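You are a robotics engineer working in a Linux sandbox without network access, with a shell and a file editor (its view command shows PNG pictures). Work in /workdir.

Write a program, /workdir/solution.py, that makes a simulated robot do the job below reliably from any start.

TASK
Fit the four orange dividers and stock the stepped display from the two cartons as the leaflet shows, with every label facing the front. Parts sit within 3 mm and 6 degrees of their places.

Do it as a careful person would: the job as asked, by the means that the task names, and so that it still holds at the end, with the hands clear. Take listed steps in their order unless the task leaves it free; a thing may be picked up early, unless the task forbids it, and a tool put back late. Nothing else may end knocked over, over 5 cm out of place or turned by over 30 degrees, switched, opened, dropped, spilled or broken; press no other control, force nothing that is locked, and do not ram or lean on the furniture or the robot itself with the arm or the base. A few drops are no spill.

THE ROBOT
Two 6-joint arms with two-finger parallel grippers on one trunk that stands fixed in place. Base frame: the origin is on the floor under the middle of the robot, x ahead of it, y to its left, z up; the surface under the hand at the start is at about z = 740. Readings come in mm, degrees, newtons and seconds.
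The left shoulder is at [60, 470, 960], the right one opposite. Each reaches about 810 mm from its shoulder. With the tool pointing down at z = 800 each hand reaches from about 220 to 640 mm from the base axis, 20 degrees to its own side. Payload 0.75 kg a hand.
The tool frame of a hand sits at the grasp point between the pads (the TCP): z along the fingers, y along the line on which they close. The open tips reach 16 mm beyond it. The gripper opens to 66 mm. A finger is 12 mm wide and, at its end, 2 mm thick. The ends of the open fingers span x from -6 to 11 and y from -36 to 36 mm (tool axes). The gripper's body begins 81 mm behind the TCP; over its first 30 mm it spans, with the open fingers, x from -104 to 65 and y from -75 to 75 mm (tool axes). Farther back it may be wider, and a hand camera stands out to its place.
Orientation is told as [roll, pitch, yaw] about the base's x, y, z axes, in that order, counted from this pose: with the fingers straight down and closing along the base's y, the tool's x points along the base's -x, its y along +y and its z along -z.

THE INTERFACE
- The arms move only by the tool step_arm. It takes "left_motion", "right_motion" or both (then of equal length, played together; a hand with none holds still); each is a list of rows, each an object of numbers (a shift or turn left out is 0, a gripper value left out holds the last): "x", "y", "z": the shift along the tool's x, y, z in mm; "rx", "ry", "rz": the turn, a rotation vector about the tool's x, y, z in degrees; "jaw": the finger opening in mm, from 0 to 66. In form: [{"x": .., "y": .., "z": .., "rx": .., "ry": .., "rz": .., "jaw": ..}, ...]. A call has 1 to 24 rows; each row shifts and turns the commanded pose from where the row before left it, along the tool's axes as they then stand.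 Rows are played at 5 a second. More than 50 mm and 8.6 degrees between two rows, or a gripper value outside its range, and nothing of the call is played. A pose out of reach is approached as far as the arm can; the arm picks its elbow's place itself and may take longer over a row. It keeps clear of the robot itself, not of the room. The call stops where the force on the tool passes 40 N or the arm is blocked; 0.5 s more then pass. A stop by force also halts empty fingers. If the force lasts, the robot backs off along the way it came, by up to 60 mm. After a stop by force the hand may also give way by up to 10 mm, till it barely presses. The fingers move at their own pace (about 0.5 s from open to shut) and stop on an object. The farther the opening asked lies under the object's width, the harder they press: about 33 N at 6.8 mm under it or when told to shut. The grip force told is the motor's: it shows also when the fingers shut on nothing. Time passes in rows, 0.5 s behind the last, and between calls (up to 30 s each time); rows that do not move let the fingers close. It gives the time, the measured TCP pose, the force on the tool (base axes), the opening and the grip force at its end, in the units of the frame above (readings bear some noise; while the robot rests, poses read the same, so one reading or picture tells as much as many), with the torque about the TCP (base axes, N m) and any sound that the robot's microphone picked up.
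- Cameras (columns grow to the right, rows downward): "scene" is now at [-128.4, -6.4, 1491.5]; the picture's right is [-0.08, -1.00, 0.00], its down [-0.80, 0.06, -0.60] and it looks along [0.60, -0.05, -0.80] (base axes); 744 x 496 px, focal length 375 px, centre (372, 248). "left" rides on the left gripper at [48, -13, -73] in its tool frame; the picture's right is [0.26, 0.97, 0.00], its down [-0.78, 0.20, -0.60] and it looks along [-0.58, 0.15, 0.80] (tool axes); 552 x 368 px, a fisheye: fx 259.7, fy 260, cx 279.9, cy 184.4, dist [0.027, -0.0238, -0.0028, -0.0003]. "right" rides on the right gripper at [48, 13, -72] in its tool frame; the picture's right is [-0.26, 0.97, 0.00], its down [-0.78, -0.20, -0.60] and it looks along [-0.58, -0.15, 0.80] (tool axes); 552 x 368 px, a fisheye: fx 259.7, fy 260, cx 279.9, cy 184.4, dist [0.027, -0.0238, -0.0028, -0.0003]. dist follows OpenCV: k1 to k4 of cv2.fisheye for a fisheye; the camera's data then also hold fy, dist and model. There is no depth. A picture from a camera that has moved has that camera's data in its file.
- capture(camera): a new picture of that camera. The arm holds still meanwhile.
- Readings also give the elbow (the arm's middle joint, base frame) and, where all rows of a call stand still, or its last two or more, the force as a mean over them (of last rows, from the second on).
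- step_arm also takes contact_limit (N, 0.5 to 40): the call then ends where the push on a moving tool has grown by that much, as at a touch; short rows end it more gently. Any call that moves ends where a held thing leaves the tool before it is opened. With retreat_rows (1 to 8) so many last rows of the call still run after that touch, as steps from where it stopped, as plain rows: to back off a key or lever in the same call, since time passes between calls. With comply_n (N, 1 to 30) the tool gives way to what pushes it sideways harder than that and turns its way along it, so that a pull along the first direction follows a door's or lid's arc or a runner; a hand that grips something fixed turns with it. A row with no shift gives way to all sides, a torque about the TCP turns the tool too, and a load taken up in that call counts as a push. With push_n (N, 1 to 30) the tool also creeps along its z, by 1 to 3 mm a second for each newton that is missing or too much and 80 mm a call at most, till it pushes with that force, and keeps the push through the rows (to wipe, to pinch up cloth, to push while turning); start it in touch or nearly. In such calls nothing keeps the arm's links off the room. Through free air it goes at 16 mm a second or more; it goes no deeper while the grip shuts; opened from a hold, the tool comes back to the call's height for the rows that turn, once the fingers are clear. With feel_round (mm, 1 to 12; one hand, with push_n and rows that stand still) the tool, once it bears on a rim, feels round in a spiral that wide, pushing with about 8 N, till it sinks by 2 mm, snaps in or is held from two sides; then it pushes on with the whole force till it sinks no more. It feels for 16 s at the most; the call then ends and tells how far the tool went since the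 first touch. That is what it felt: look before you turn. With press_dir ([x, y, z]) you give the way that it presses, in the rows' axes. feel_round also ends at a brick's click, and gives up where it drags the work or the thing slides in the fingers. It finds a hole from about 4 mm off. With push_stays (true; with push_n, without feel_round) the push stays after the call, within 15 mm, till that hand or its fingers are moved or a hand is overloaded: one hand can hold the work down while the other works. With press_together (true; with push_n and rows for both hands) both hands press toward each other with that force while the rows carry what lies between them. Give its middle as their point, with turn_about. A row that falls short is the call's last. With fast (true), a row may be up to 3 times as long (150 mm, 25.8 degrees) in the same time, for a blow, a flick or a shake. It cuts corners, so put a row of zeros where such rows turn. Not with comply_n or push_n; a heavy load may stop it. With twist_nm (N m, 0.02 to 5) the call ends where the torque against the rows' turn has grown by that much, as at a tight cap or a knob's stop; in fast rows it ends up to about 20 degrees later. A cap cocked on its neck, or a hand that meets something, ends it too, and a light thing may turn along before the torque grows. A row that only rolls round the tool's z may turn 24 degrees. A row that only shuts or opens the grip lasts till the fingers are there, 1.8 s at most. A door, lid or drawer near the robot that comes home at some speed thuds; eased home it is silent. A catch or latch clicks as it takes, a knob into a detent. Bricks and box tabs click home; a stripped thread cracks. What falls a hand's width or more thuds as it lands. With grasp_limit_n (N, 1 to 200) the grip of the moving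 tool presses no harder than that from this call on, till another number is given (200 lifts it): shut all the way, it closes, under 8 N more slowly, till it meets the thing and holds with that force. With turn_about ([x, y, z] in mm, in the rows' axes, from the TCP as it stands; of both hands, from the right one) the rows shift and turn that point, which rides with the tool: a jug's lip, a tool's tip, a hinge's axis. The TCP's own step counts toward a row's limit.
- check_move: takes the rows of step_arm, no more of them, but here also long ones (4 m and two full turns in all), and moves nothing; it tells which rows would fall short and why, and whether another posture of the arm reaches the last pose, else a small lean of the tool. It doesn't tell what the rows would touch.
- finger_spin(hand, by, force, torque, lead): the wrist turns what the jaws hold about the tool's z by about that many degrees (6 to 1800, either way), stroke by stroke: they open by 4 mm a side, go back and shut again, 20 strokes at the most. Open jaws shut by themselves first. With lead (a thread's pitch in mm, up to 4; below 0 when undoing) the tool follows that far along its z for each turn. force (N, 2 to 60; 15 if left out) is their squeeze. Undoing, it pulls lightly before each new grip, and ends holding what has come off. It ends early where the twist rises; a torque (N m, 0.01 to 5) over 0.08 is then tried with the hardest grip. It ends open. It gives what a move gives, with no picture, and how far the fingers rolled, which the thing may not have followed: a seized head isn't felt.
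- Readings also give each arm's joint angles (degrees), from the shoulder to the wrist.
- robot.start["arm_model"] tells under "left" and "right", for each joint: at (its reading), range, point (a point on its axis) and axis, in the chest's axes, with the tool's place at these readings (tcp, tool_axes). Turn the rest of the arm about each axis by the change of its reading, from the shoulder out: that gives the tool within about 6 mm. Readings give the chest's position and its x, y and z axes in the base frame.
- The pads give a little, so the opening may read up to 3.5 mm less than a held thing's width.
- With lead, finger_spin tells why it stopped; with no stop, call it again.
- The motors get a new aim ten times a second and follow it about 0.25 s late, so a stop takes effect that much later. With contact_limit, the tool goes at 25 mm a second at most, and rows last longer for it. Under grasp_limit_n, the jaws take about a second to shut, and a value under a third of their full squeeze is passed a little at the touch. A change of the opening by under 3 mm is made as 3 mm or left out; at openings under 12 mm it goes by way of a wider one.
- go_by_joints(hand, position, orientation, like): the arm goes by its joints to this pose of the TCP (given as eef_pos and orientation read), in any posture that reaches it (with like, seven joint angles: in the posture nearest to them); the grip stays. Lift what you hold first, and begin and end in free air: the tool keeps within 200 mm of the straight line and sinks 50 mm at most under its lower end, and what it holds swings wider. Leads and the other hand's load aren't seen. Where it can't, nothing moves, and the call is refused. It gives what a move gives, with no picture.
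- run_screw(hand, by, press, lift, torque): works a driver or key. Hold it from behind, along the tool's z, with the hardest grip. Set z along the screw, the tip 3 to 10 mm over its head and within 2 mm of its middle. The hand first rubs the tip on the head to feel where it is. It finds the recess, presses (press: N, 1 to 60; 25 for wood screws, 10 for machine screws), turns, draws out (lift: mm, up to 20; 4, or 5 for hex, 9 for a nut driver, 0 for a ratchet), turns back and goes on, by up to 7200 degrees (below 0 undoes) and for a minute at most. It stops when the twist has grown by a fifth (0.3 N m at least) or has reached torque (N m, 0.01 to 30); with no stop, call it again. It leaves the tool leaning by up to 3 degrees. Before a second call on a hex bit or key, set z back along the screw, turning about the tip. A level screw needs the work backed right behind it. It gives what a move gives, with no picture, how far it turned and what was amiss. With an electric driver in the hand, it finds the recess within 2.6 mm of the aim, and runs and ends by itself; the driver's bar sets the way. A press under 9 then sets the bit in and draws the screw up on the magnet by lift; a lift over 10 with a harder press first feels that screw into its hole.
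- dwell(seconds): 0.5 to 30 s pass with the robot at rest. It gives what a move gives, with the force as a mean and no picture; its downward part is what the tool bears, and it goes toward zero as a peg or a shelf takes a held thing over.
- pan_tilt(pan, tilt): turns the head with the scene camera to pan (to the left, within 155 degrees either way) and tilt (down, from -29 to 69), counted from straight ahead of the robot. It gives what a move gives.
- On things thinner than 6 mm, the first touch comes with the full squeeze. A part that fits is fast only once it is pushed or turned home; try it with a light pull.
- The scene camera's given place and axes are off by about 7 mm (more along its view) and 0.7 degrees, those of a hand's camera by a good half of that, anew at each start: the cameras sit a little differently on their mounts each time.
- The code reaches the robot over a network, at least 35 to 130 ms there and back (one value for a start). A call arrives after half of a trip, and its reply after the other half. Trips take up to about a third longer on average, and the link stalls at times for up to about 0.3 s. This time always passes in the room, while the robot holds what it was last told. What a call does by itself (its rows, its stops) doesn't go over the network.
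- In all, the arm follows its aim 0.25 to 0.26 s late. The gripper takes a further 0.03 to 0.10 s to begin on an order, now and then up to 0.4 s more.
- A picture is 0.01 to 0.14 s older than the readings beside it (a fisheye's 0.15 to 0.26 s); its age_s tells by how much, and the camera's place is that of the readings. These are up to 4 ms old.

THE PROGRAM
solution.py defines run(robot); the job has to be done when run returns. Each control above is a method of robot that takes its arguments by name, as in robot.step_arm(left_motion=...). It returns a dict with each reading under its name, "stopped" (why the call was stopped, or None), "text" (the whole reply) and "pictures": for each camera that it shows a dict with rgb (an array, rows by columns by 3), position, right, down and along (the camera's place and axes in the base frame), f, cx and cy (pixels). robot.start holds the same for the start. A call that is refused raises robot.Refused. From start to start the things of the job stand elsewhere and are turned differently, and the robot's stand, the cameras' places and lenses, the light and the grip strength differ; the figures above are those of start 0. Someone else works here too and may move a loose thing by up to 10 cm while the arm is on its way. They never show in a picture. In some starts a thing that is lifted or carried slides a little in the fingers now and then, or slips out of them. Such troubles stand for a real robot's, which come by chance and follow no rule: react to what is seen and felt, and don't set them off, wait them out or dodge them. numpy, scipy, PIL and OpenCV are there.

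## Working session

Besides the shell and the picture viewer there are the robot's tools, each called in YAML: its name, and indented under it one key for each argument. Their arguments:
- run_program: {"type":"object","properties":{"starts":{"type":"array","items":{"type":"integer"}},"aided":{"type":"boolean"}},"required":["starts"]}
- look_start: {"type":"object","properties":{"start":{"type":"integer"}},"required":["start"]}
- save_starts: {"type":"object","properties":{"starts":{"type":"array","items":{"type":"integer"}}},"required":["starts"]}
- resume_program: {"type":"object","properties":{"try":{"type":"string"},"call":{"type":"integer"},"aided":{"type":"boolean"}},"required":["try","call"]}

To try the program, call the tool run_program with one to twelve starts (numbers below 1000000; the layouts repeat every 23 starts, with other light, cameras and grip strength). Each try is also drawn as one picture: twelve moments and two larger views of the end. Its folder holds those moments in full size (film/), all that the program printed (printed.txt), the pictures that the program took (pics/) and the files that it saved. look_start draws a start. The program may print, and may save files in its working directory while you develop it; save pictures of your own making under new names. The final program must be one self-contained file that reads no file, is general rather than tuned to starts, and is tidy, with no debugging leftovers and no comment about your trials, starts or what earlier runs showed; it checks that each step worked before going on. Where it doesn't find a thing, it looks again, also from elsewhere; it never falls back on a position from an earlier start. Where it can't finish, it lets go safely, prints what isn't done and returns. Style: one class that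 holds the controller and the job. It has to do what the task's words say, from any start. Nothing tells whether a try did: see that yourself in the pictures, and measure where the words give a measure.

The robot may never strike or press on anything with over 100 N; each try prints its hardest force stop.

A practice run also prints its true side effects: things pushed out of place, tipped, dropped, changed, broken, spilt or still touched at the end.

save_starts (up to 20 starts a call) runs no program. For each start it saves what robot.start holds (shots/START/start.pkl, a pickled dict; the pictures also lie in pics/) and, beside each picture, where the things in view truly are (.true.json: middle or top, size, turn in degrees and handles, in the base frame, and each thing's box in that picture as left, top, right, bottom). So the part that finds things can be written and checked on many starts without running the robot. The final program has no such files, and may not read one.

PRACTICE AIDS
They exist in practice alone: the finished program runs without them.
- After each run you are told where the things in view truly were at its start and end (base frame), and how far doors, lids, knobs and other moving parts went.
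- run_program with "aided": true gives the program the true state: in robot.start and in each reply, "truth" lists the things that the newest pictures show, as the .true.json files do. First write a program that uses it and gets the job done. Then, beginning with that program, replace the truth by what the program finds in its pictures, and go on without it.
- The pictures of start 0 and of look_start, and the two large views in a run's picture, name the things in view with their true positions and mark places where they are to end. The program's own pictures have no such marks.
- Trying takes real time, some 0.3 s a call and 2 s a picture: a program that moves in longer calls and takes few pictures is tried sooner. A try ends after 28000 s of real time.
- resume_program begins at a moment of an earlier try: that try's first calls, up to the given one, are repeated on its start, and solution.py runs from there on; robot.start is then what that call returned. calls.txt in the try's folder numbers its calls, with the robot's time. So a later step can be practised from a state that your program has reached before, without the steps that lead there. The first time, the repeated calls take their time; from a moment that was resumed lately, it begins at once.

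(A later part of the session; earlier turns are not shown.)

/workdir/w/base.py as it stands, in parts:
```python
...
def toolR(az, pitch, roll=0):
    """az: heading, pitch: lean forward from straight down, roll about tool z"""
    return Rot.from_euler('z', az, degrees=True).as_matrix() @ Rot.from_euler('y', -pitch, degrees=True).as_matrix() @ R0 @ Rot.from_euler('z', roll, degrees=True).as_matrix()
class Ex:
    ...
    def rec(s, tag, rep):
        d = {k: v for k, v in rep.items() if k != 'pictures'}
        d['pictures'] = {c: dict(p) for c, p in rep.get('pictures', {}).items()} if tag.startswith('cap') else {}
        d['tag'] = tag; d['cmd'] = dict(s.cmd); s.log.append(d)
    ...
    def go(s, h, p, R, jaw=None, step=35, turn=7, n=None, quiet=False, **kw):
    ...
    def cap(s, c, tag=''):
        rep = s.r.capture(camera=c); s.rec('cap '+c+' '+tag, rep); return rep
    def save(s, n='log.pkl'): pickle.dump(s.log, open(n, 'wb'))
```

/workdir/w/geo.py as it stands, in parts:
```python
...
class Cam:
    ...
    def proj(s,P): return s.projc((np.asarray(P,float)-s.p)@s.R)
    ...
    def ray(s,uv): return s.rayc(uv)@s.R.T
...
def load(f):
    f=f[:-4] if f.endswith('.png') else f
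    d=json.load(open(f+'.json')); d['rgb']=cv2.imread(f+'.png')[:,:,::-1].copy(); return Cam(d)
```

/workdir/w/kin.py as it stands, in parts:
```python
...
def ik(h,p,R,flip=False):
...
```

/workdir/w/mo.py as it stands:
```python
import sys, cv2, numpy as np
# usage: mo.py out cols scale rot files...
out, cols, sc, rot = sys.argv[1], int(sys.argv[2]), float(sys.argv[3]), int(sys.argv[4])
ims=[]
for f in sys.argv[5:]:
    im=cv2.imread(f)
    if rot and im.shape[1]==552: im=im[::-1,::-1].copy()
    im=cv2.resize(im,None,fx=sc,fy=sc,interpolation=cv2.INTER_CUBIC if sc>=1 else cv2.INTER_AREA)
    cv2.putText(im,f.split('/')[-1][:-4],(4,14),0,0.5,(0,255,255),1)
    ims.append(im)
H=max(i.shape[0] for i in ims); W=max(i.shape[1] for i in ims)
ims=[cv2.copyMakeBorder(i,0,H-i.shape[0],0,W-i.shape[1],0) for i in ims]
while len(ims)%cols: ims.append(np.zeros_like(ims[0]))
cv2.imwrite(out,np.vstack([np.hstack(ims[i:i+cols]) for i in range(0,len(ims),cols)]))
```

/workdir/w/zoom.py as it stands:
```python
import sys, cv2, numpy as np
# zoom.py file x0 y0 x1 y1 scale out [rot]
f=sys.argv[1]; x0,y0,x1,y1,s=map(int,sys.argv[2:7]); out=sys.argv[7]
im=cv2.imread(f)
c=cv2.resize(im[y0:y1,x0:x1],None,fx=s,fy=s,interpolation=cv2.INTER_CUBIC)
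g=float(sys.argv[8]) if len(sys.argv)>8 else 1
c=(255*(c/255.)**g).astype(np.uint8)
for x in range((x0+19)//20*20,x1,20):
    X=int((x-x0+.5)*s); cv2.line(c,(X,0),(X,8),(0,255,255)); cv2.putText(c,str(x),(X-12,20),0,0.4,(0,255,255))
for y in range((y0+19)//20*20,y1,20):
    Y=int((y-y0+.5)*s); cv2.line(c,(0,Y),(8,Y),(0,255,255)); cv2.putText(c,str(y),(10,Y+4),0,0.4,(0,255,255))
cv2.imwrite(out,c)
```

```bash
cd /workdir; cat > w/e2.py <<'E'
def run(robot):
    e = Ex(robot)
    def view(h, p, az, pit, roll=0, tag=''):
        R = toolR(az, pit, roll); q = ik(h, p, R)
        if q is None or q[2] < 16: print('skip', h, p, az, pit); return
        e.go(h, p, R); robot.dwell(seconds=0.5); e.rec('dwell', robot.dwell(seconds=0.5)); e.cap(h, tag)
    e.go('left', [330, 620, 1050], toolR(0, 0))
    e.go('right', [330, -650, 1050], toolR(0, 0))
    robot.pan_tilt(pan=0, tilt=42); e.cap('scene')
    e.go('right', [420, -350, 1050], toolR(0, 0))
    for p, az, pit in [([420,-300,1000],10,0),([430,-200,930],0,0),([480,-130,900],0,0),([480,-100,870],20,10),([540,-250,930],30,0),([540,-150,950],10,10),([500,-50,900],30,20),([470,-20,880],10,30),
                       ([560,-180,900],20,15),([590,-150,900],20,25),([600,-280,960],50,10),([570,-60,920],45,30),([470,-200,850],20,35),([400,-120,860],0,0),([380,-170,850],40,0),([370,-60,850],-20,0),([350,-110,830],0,20)]:
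        view('right', p, az, pit, tag='display')
    e.go('right', [500, -200, 1030], toolR(10, 20))
    for p, az, pit in [([700,-220,1010],10,45),([750,-230,1000],12,48),([770,-240,995],14,52),([772,-235,990],10,52),([768,-250,1000],18,50),([775,-245,985],8,55),([770,-230,980],12,54),([765,-255,992],5,50),([778,-240,1005],15,56),([772,-248,975],20,55),
                       ([740,-100,1000],20,70),([745,-110,990],25,72),([750,-130,1000],35,65),([750,-230,1090],12,60),([740,-130,1090],25,70),([700,-50,1000],40,75)]:
        view('right', p, az, pit, tag='leaflet')
    e.cap('scene')
    e.go('right', [500, -200, 1030], toolR(10, 20))
    e.go('right', [330, -650, 1050], toolR(0, 0))
    e.go('left', [380, 250, 1060], toolR(0, 0))
    for p, az, pit in [([420,100,1000],-20,0),([450,80,900],-10,0),([500,60,900],-40,10),([540,80,930],-30,15),([480,0,900],-30,25),([590,100,920],-50,20),([470,30,850],-20,35),([400,-20,870],-50,10)]:
        view('left', p, az, pit, tag='display')
    e.go('left', [500, 60, 1030], toolR(-30, 30))
    for p, az, pit in [([700,70,1000],-15,65),([720,80,1000],-10,70),([715,60,990],-25,72),([690,30,1000],-40,72),([710,70,1080],-20,70)]:
        view('left', p, az, pit, tag='leaflet')
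    e.go('left', [500, 60, 1050], toolR(-30, 30))
    e.go('left', [330, 620, 1050], toolR(0, 0))
    e.save()
E
cat w/base.py w/kin.py w/e2.py > solution.py
```

```text
(no output)
```

run_program:
  starts: [20]
  aided: true

```text
start 20: the program ran to its end; ended at 166 s after 165 calls; force stops 0; side effects: none; picture: runs/005_start20/film.png
truly, at the start (base frame, mm): shelf divider middle [374.0, -44.0, 772.0], turned -61.0 degrees; shelf divider middle [398.0, -88.0, 772.0], turned -61.0 degrees; shelf divider middle [422.0, -132.0, 772.0], turned -61.0 degrees; shelf divider middle [447.0, -175.0, 772.0], turned -61.0 degrees; baby talc bottle middle [571.0, 377.0, 828.0], turned -24.0 degrees; baby talc bottle middle [619.0, 295.0, 828.0], turned -109.0 degrees; body spray can middle [663.0, -432.0, 808.0], turned -23.0 degrees; body spray can middle [673.0, -522.0, 808.0], turned -128.0 degrees; blue gel bottle middle [589.0, -532.0, 812.0], turned -13.0 degrees; mint toothpaste box middle [516.0, 292.0, 761.0], turned -55.0 degrees; mint toothpaste box middle [452.0, 254.0, 761.0], turned -64.0 degrees; cotton swab tub middle [578.0, -442.0, 787.0], turned -148.0 degrees; cotton swab tub middle [504.0, -542.0, 787.0], turned -43.0 degrees; school glue bottle middle [494.0, -452.0, 798.0], turned -138.0 degrees; divider rest middle [410.0, -110.0, 752.0], turned -61.0 degrees; shallow carton middle [525.0, 298.0, 757.0], turned -59.0 degrees
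truly, at the end (base frame, mm): shelf divider middle [374.0, -44.0, 772.0], turned -61.0 degrees; shelf divider middle [398.0, -88.0, 772.0], turned -61.0 degrees; shelf divider middle [422.0, -132.0, 772.0], turned -61.0 degrees; shelf divider middle [447.0, -175.0, 772.0], turned -61.0 degrees; baby talc bottle middle [571.0, 377.0, 828.0], turned -24.0 degrees; baby talc bottle middle [619.0, 295.0, 828.0], turned -109.0 degrees; body spray can middle [663.0, -432.0, 808.0], turned -23.0 degrees; body spray can middle [673.0, -522.0, 808.0], turned -128.0 degrees; blue gel bottle middle [589.0, -532.0, 812.0], turned -13.0 degrees; mint toothpaste box middle [516.0, 292.0, 761.0], turned -55.0 degrees; mint toothpaste box middle [452.0, 254.0, 761.0], turned -64.0 degrees; cotton swab tub middle [578.0, -442.0, 787.0], turned -148.0 degrees; cotton swab tub middle [504.0, -542.0, 787.0], turned -43.0 degrees; school glue bottle middle [494.0, -452.0, 798.0], turned -138.0 degrees; shallow carton middle [583.0, -487.0, 757.0], turned -83.0 degrees
r [-1.5  0.9 -5.2] [-0.5  0.7  0.1] q [31.1, 53.7, 0.0, 43.9, 46.0, 12.0, -47.8] F [-6.2, -2.1, 2.9] t 105.1
right [ 500 -200 1030] err [ 2.2  1.3 -9.9] [-0.3  0.6  0. ] q [34.6, 19.9, 0.0, 72.7, -8.6, 70.0, 26.3] F [6.8, 4.8, 0.2] t 109.8
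right [ 330 -650 1050] err [-2.7  2.7 -5.6] [ 1.3 -0.2 -0.3] q [-34.3, -6.9, 0.0, 100.9, 1.1, 86.5, -34.1] F [-3.8, 1.4, -1.9] t 113.1
left [ 380  250 1060] err [-4.4  3.1 -0.3] [-0.7  0.  -0.2] q [34.2, 4.2, 0.0, 84.9, 0.6, 90.5, 34.0] F [-2.9, 2.7, -3.4] t 115.9
left [ 420  100 1000] err [-2.3  1.8  2.3] [-0.3  0.   0.3] q [45.8, 33.1, 0.0, 52.4, 0.2, 94.3, 26.0] F [-5.7, 5.5, -3.4] t 117.5
left [450  80 900] err [-3.1  0.5  2.7] [-0.   0.4 -0.4] q [45.1, 44.1, 0.0, 51.8, 0.3, 84.3, 34.6] F [-5.8, 5.0, -0.6] t 121.0
left [500  60 900] err [-2.9  1.9  2. ] [0.2 0.4 0.3] q [43.2, 48.9, 0.0, 43.7, -0.5, 78.0, 3.5] F [-6.7, 6.5, -1.1] t 124.8
left [540  80 930] err [-1.   2.8 -2.1] [-0.1  0.6  0.2] q [39.6, 49.4, 0.0, 38.5, -2.2, 77.8, 10.0] F [-4.9, 3.7, -2.0] t 128.0
left [480   0 900] err [ -3.4  -1.2 -13. ] [ 0.8  1.4 -0.2] q [51.1, 46.6, 0.0, 53.5, -9.6, 58.3, 24.3] F [6.9, -8.8, -1.3] t 131.4
left [590 100 920] err [1.1 4.1 1.7] [-0.1  0.1  0.8] q [32.8, 55.3, 0.0, 29.4, 5.9, 76.2, -16.9] F [-9.4, 6.4, -1.3] t 135.1
left [470  30 850] err [-3.5 -2.7 -5.7] [0.1 0.6 0. ] q [53.4, 40.2, 0.0, 78.0, -31.6, 36.3, 54.9] F [3.3, -4.9, -1.4] t 138.9
left [400 -20 870] err [-0.3  1.9  3. ] [ 0.  -0.4  0.2] q [55.6, 48.2, 0.0, 50.7, -1.4, 71.1, 6.0] F [-5.1, 7.6, -0.3] t 142.8
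left [ 500   60 1030] err [ -0.5   1.9 -15.7] [ 1.2  1.6 -0.2] q [45.3, 31.9, 0.0, 56.8, -8.1, 64.5, 16.8] F [1.6, -1.1, -2.0] t 146.8
left [ 700   70 1000] err [-2.3  3.1 -1.8] [-0.3  1.   0.4] q [37.1, 55.8, 0.0, 33.0, -36.8, 34.6, 42.4] F [-7.4, 7.1, 0.7] t 148.5
left [ 720   80 1000] err [-1.3 -1.6  6.1] [-0.8  0.1 -0.1] q [37.1, 64.9, 0.0, 17.2, -42.9, 38.4, 46.7] F [-1.0, 0.9, 2.4] t 151.7
left [715  60 990] err [  0.9  -0.4 -20.7] [0.7 1.6 0.4] q [34.4, 59.5, 0.0, 35.3, -31.9, 17.9, 34.0] F [8.1, -8.9, -2.4] t 155.0
left [ 690   30 1000] err [  0.5  -1.4 -20.7] [ 1.1  1.  -0.1] q [33.4, 56.8, 0.0, 38.6, 24.4, 15.5, -26.2] F [10.0, -5.0, -3.6] t 158.4
skip left [710, 70, 1080] -20 70
left [ 500   60 1050] err [  0.2  -0.3 -15.4] [ 0.7  1.1 -0.1] q [45.4, 32.2, 0.0, 52.5, -8.0, 67.8, 16.5] F [0.9, -1.7, -2.2] t 162.5
left [ 330  620 1050] err [-4.9 -1.4 -6.9] [-1.7 -0.3 -0.1] q [-30.3, -9.9, 0.0, 104.3, 1.6, 86.3, -30.5] F [-2.7, -1.3, -2.9] t 166.5
```

```bash
cd /workdir; grep -E "skip|STOP" runs/005_start20/printed.txt; ls runs/005_start20/pics/*.png | xargs -n1 basename | tr '\n' ' '; cd runs/005_start20/pics; python3 /workdir/w/mo.py /workdir/w/a.png 5 0.62 1 $(ls *_right.png | tail -n +2) $(ls *_left.png | tail -n +2)
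```

```text
skip right [750, -230, 1000] 12 48
skip right [770, -240, 995] 14 52
skip right [772, -235, 990] 10 52
skip right [768, -250, 1000] 18 50
skip right [765, -255, 992] 5 50
skip right [778, -240, 1005] 15 56
skip right [740, -130, 1090] 25 70
skip left [710, 70, 1080] -20 70
000_left.png 000_right.png 000_scene.png 005_scene.png 011_right.png 015_right.png 020_right.png 024_right.png 029_right.png 034_right.png 038_right.png 043_right.png 048_right.png 052_right.png 057_right.png 062_right.png 067_right.png 071_right.png 076_right.png 081_right.png 085_right.png 091_right.png 096_right.png 101_right.png 105_right.png 110_right.png 114_right.png 119_right.png 124_right.png 128_right.png 129_scene.png 138_left.png 142_left.png 147_left.png 151_left.png 155_left.png 160_left.png 164_left.png 169_left.png 175_left.png 179_left.png 183_left.png 188_left.png 
```

View /workdir/w/a.png

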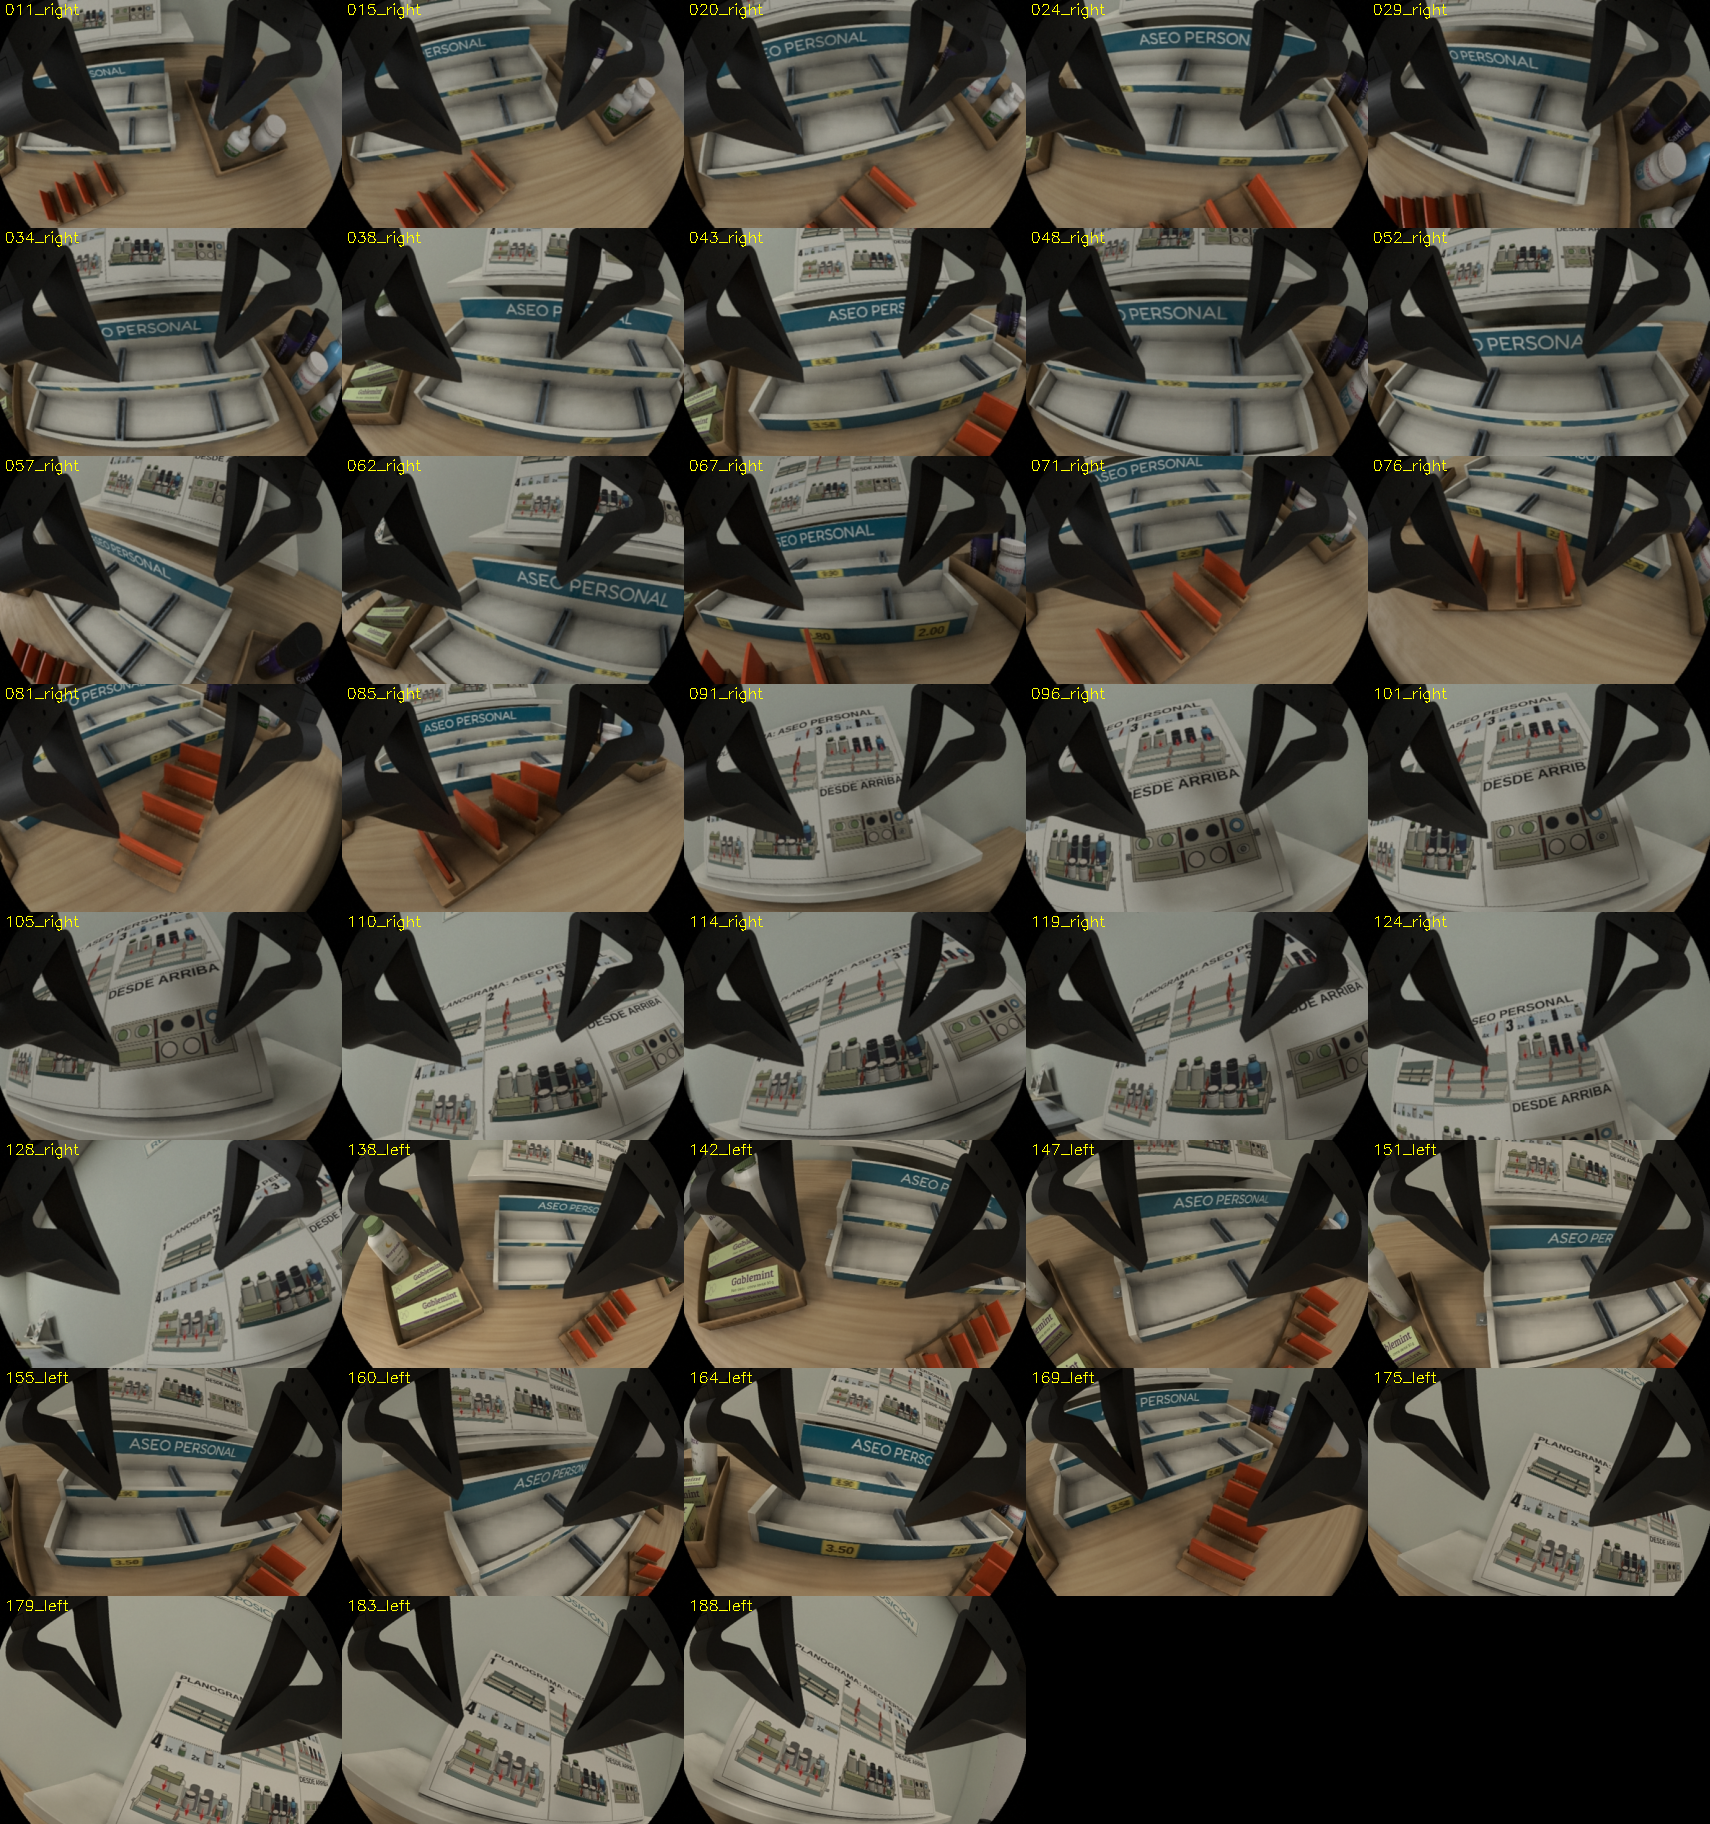

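```bash
cd /workdir/w; cat >> geo.py <<'E'
def virt(c, uv, f=900, W=1000, H=600, up=None):
    """pinhole view centred on pixel uv, upright in the base frame"""
    z=c.ray(np.array(uv,float)); x=np.cross(z,[0,0,1.] if up is None else up); x/=np.linalg.norm(x); y=np.cross(z,x)
    u,v=np.meshgrid(np.arange(W)-W/2,np.arange(H)-H/2)
    D=u[...,None]*x+v[...,None]*y+f*z
    m=c.proj(c.p+D).astype(np.float32)
    return cv2.remap(c.rgb,m[...,0],m[...,1],cv2.INTER_CUBIC)
def gam(im,g=0.7): return (255*(np.clip(im,0,255)/255.)**g).astype(np.uint8)
def save(n,im): cv2.imwrite(n,np.ascontiguousarray(im[...,::-1]))
E
python3 -c "
from geo import *
d='../runs/005_start20/pics/'
fl=lambda X,Y:(551-X/.62,367-Y/.62)
a=virt(load(d+'101_right'),fl(1560-1368,840-684),1100,1100,520)
b=virt(load(d+'110_right'),fl(550-342,1090-912),1100,1100,640)
c=virt(load(d+'183_left'),fl(497-342,1765-1596),1100,1100,640)
save('a.png',gam(np.vstack([a,b,c])*1.4,0.8))
"

```

```text
(no output)
```

View /workdir/w/a.png

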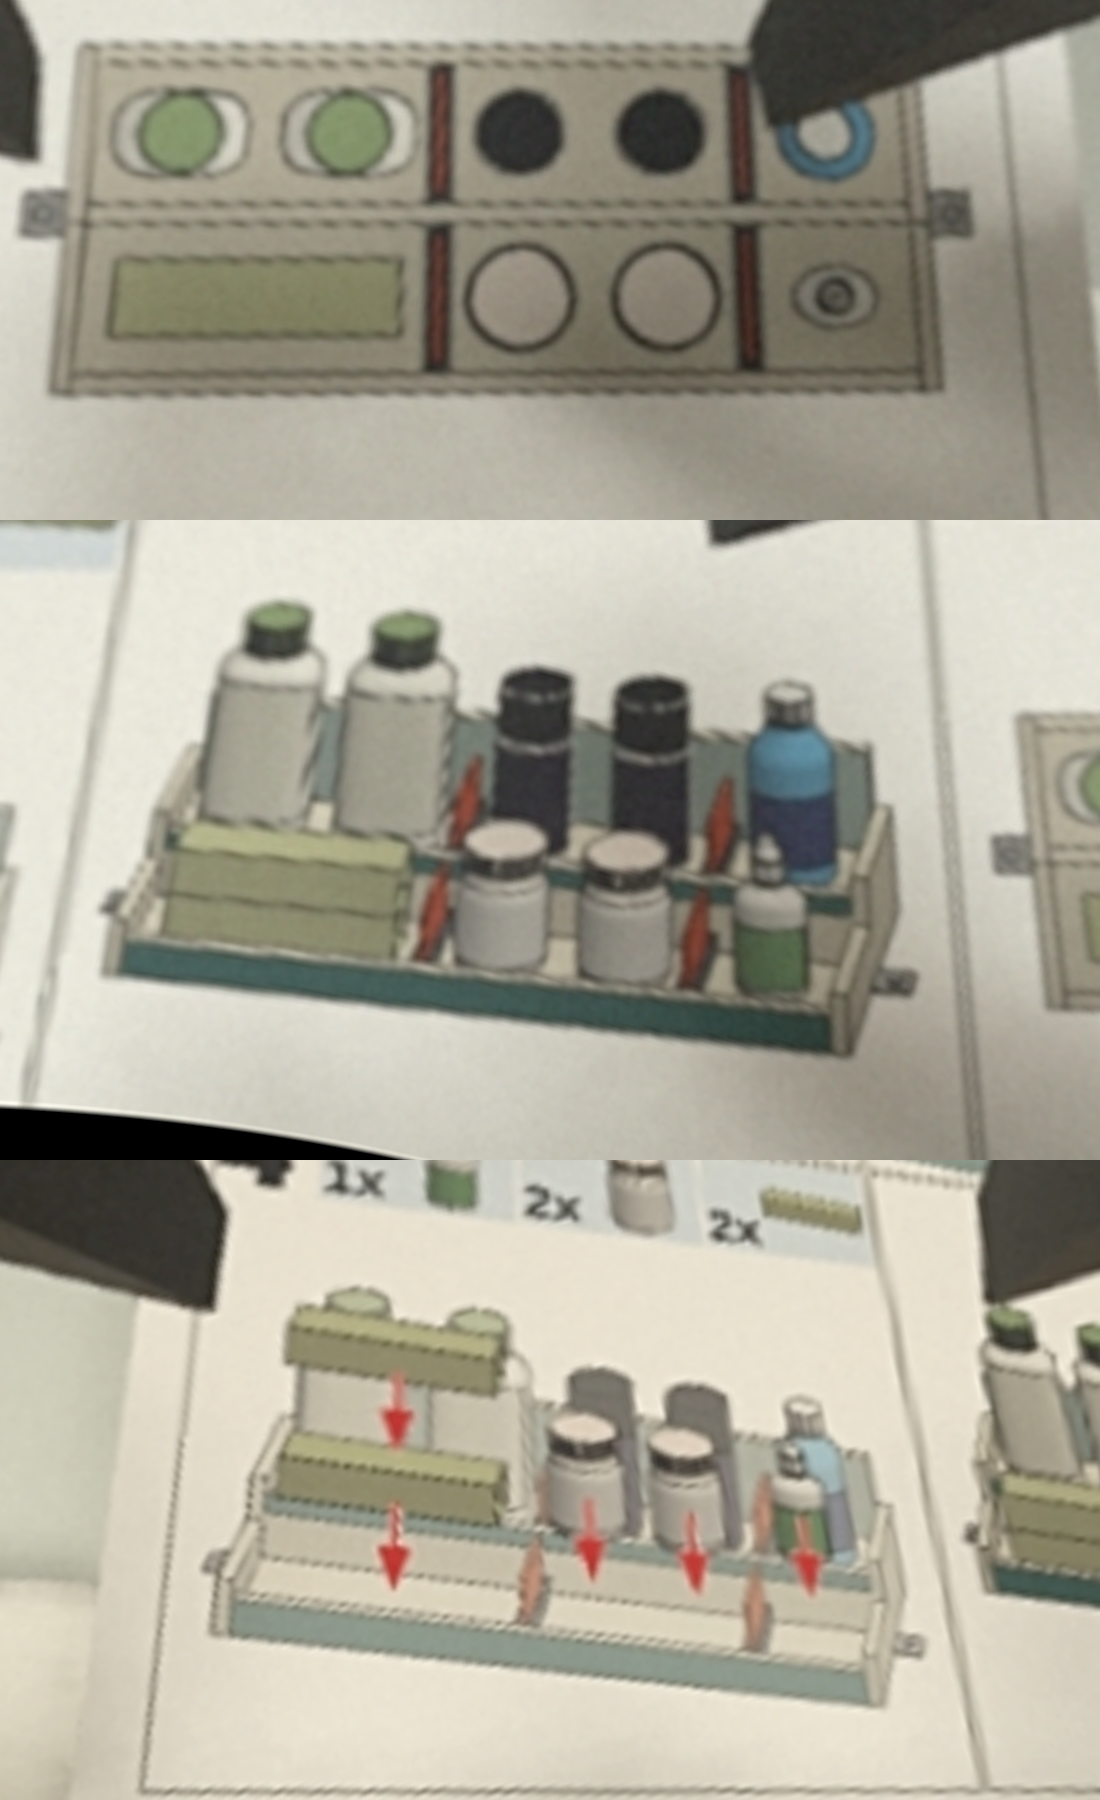

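```bash
cd /workdir/w; python3 -c "
from geo import *
d='../runs/005_start20/pics/'
fl=lambda X,Y:(551-X/.62,367-Y/.62)
a=virt(load(d+'048_right'),fl(1230-1026,400-228),700,800,600)
b=virt(load(d+'067_right'),fl(900-684,600-456),700,800,600)
c=virt(load(d+'151_left'),fl(1520-1368,1300-1140),700,800,600)
e=virt(load(d+'076_right'),fl(1520-1368,580-456),900,800,600)
f=virt(load(d+'085_right'),fl(480-342,830-684),700,800,600)
g=virt(load(d+'029_right'),fl(1560-1368,150),700,800,600)
save('a.png',gam(np.vstack([np.hstack([a,b]),np.hstack([c,g]),np.hstack([e,f])])*1.5,0.75))
"

```

```text
(no output)
```

View /workdir/w/a.png

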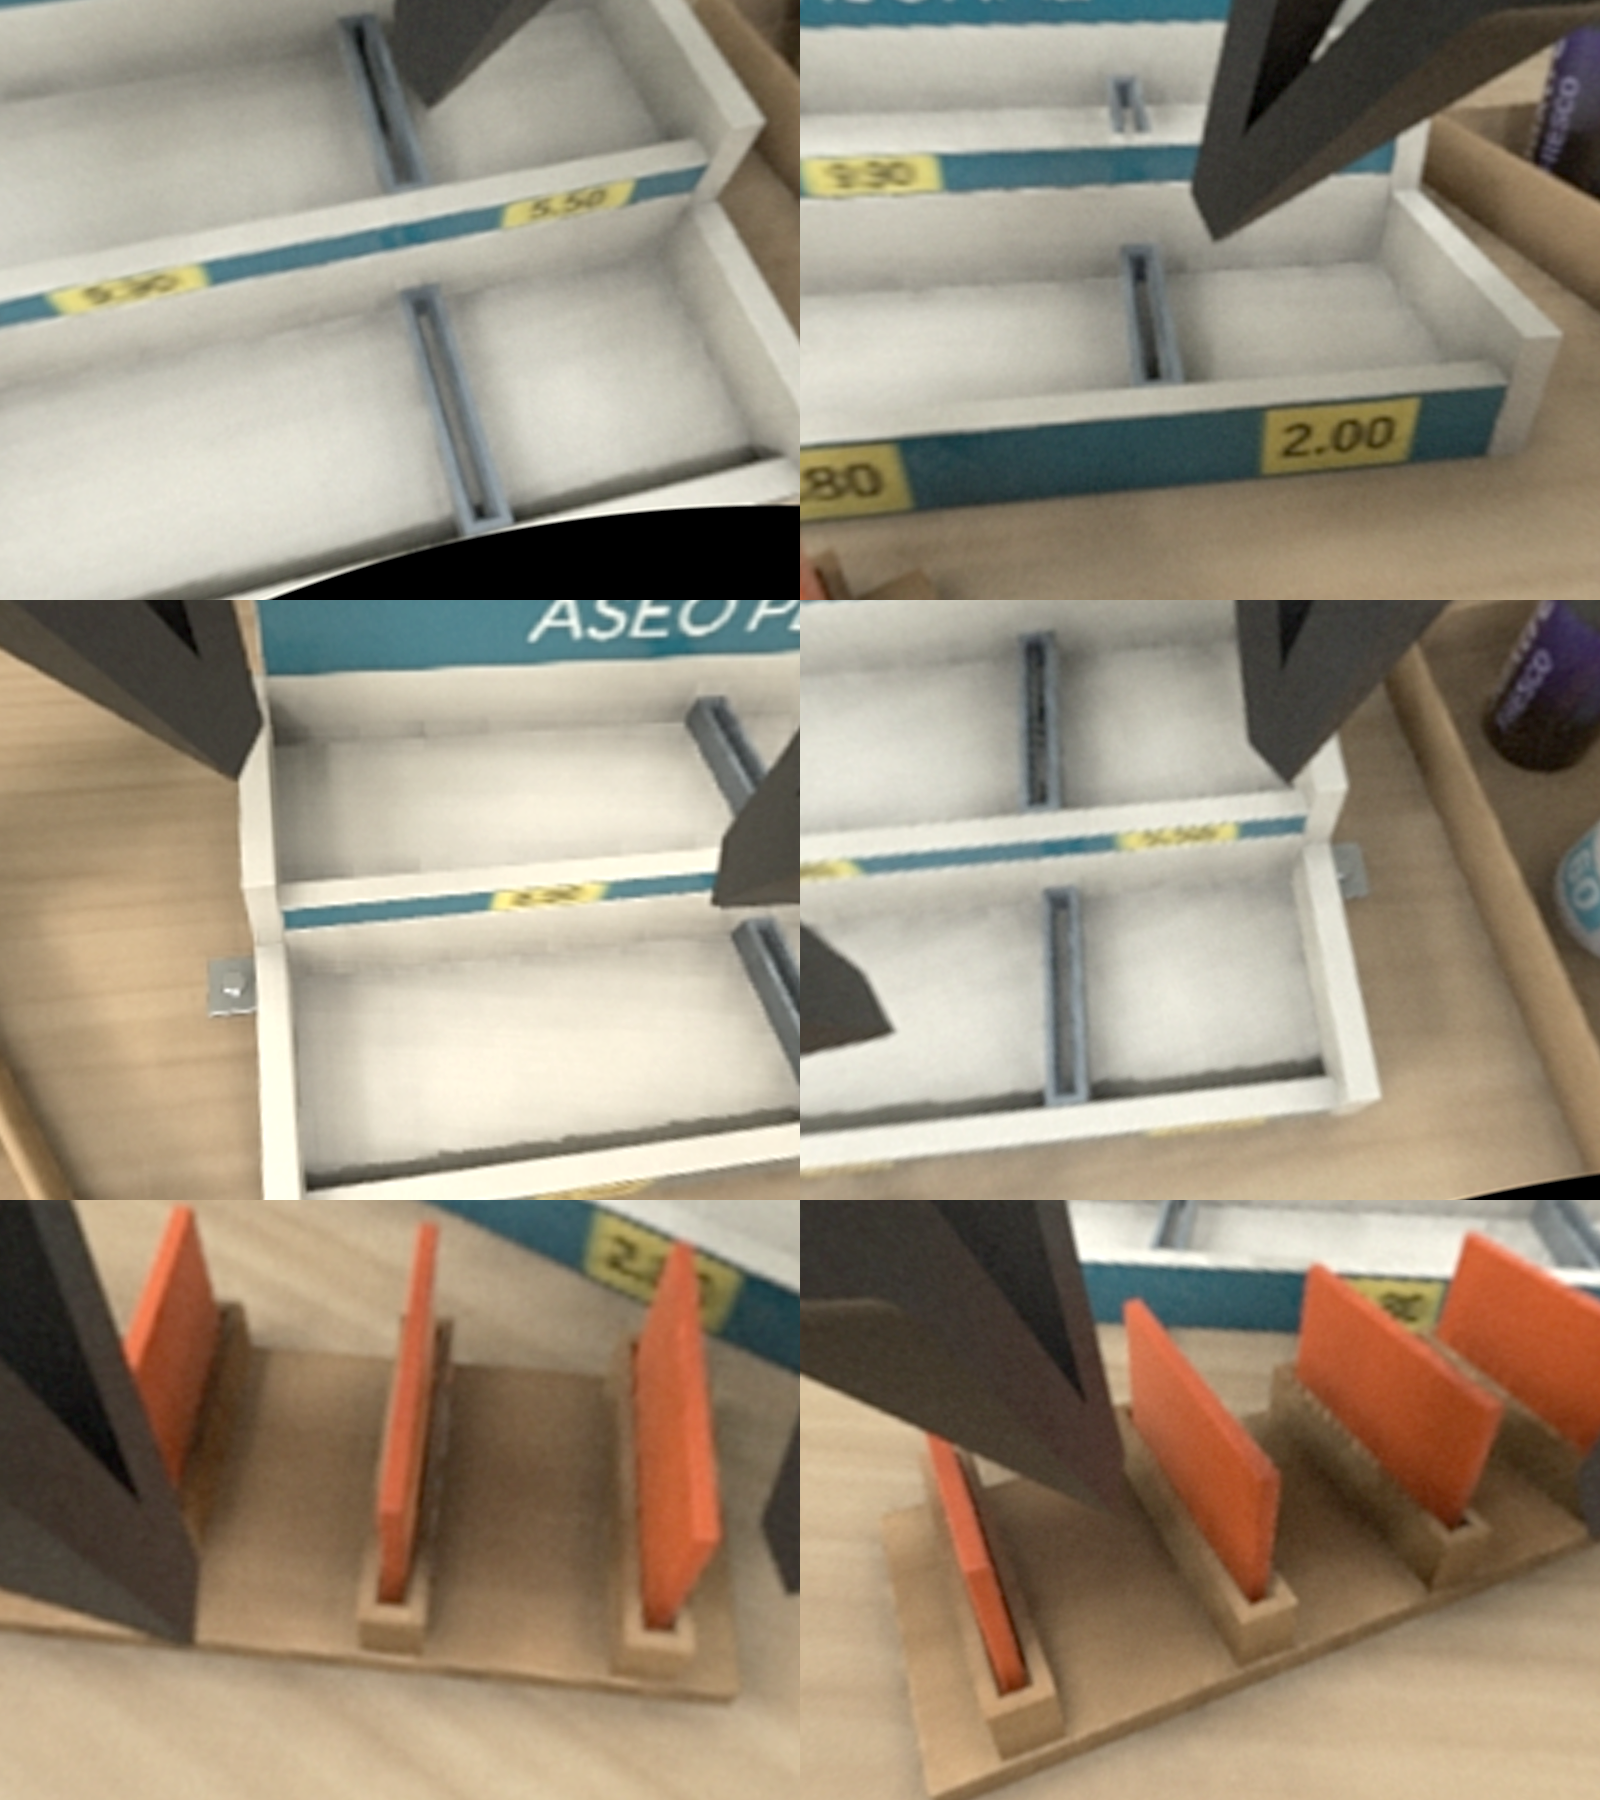

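```bash
cd /workdir/w; cat > sfm.py <<'E'
# feature-based bundle adjustment for first camera poses
from geo import *
import glob
from scipy.optimize import least_squares
from scipy.sparse import lil_matrix
d='../runs/005_start20/pics/'
fs=sorted(glob.glob(d+'*_right.png'))[1:18]+sorted(glob.glob(d+'*_left.png'))[1:9]
cams=[load(f) for f in fs]
for h in ('right','left'):
    st=np.array([c.rgb.max(2) for f,c in zip(fs,cams) if h in f[-10:]]); 
    m=np.percentile(st,85,axis=0)>52
    m=cv2.erode(m.astype(np.uint8),np.ones((7,7)))
    np.save(f'mask_{h}.npy',m)
save('a.png',np.hstack([cams[3].rgb*np.load('mask_right.npy')[...,None]*2,cams[-3].rgb*np.load('mask_left.npy')[...,None]]))
for f in ['034_right','038_right','151_left']:
    c=load(d+f)
E
python3 sfm.py; python3 zoom.py ../runs/005_start20/pics/034_right.png 60 0 552 270 3 b.png 0.6
```

```text
(no output)
```

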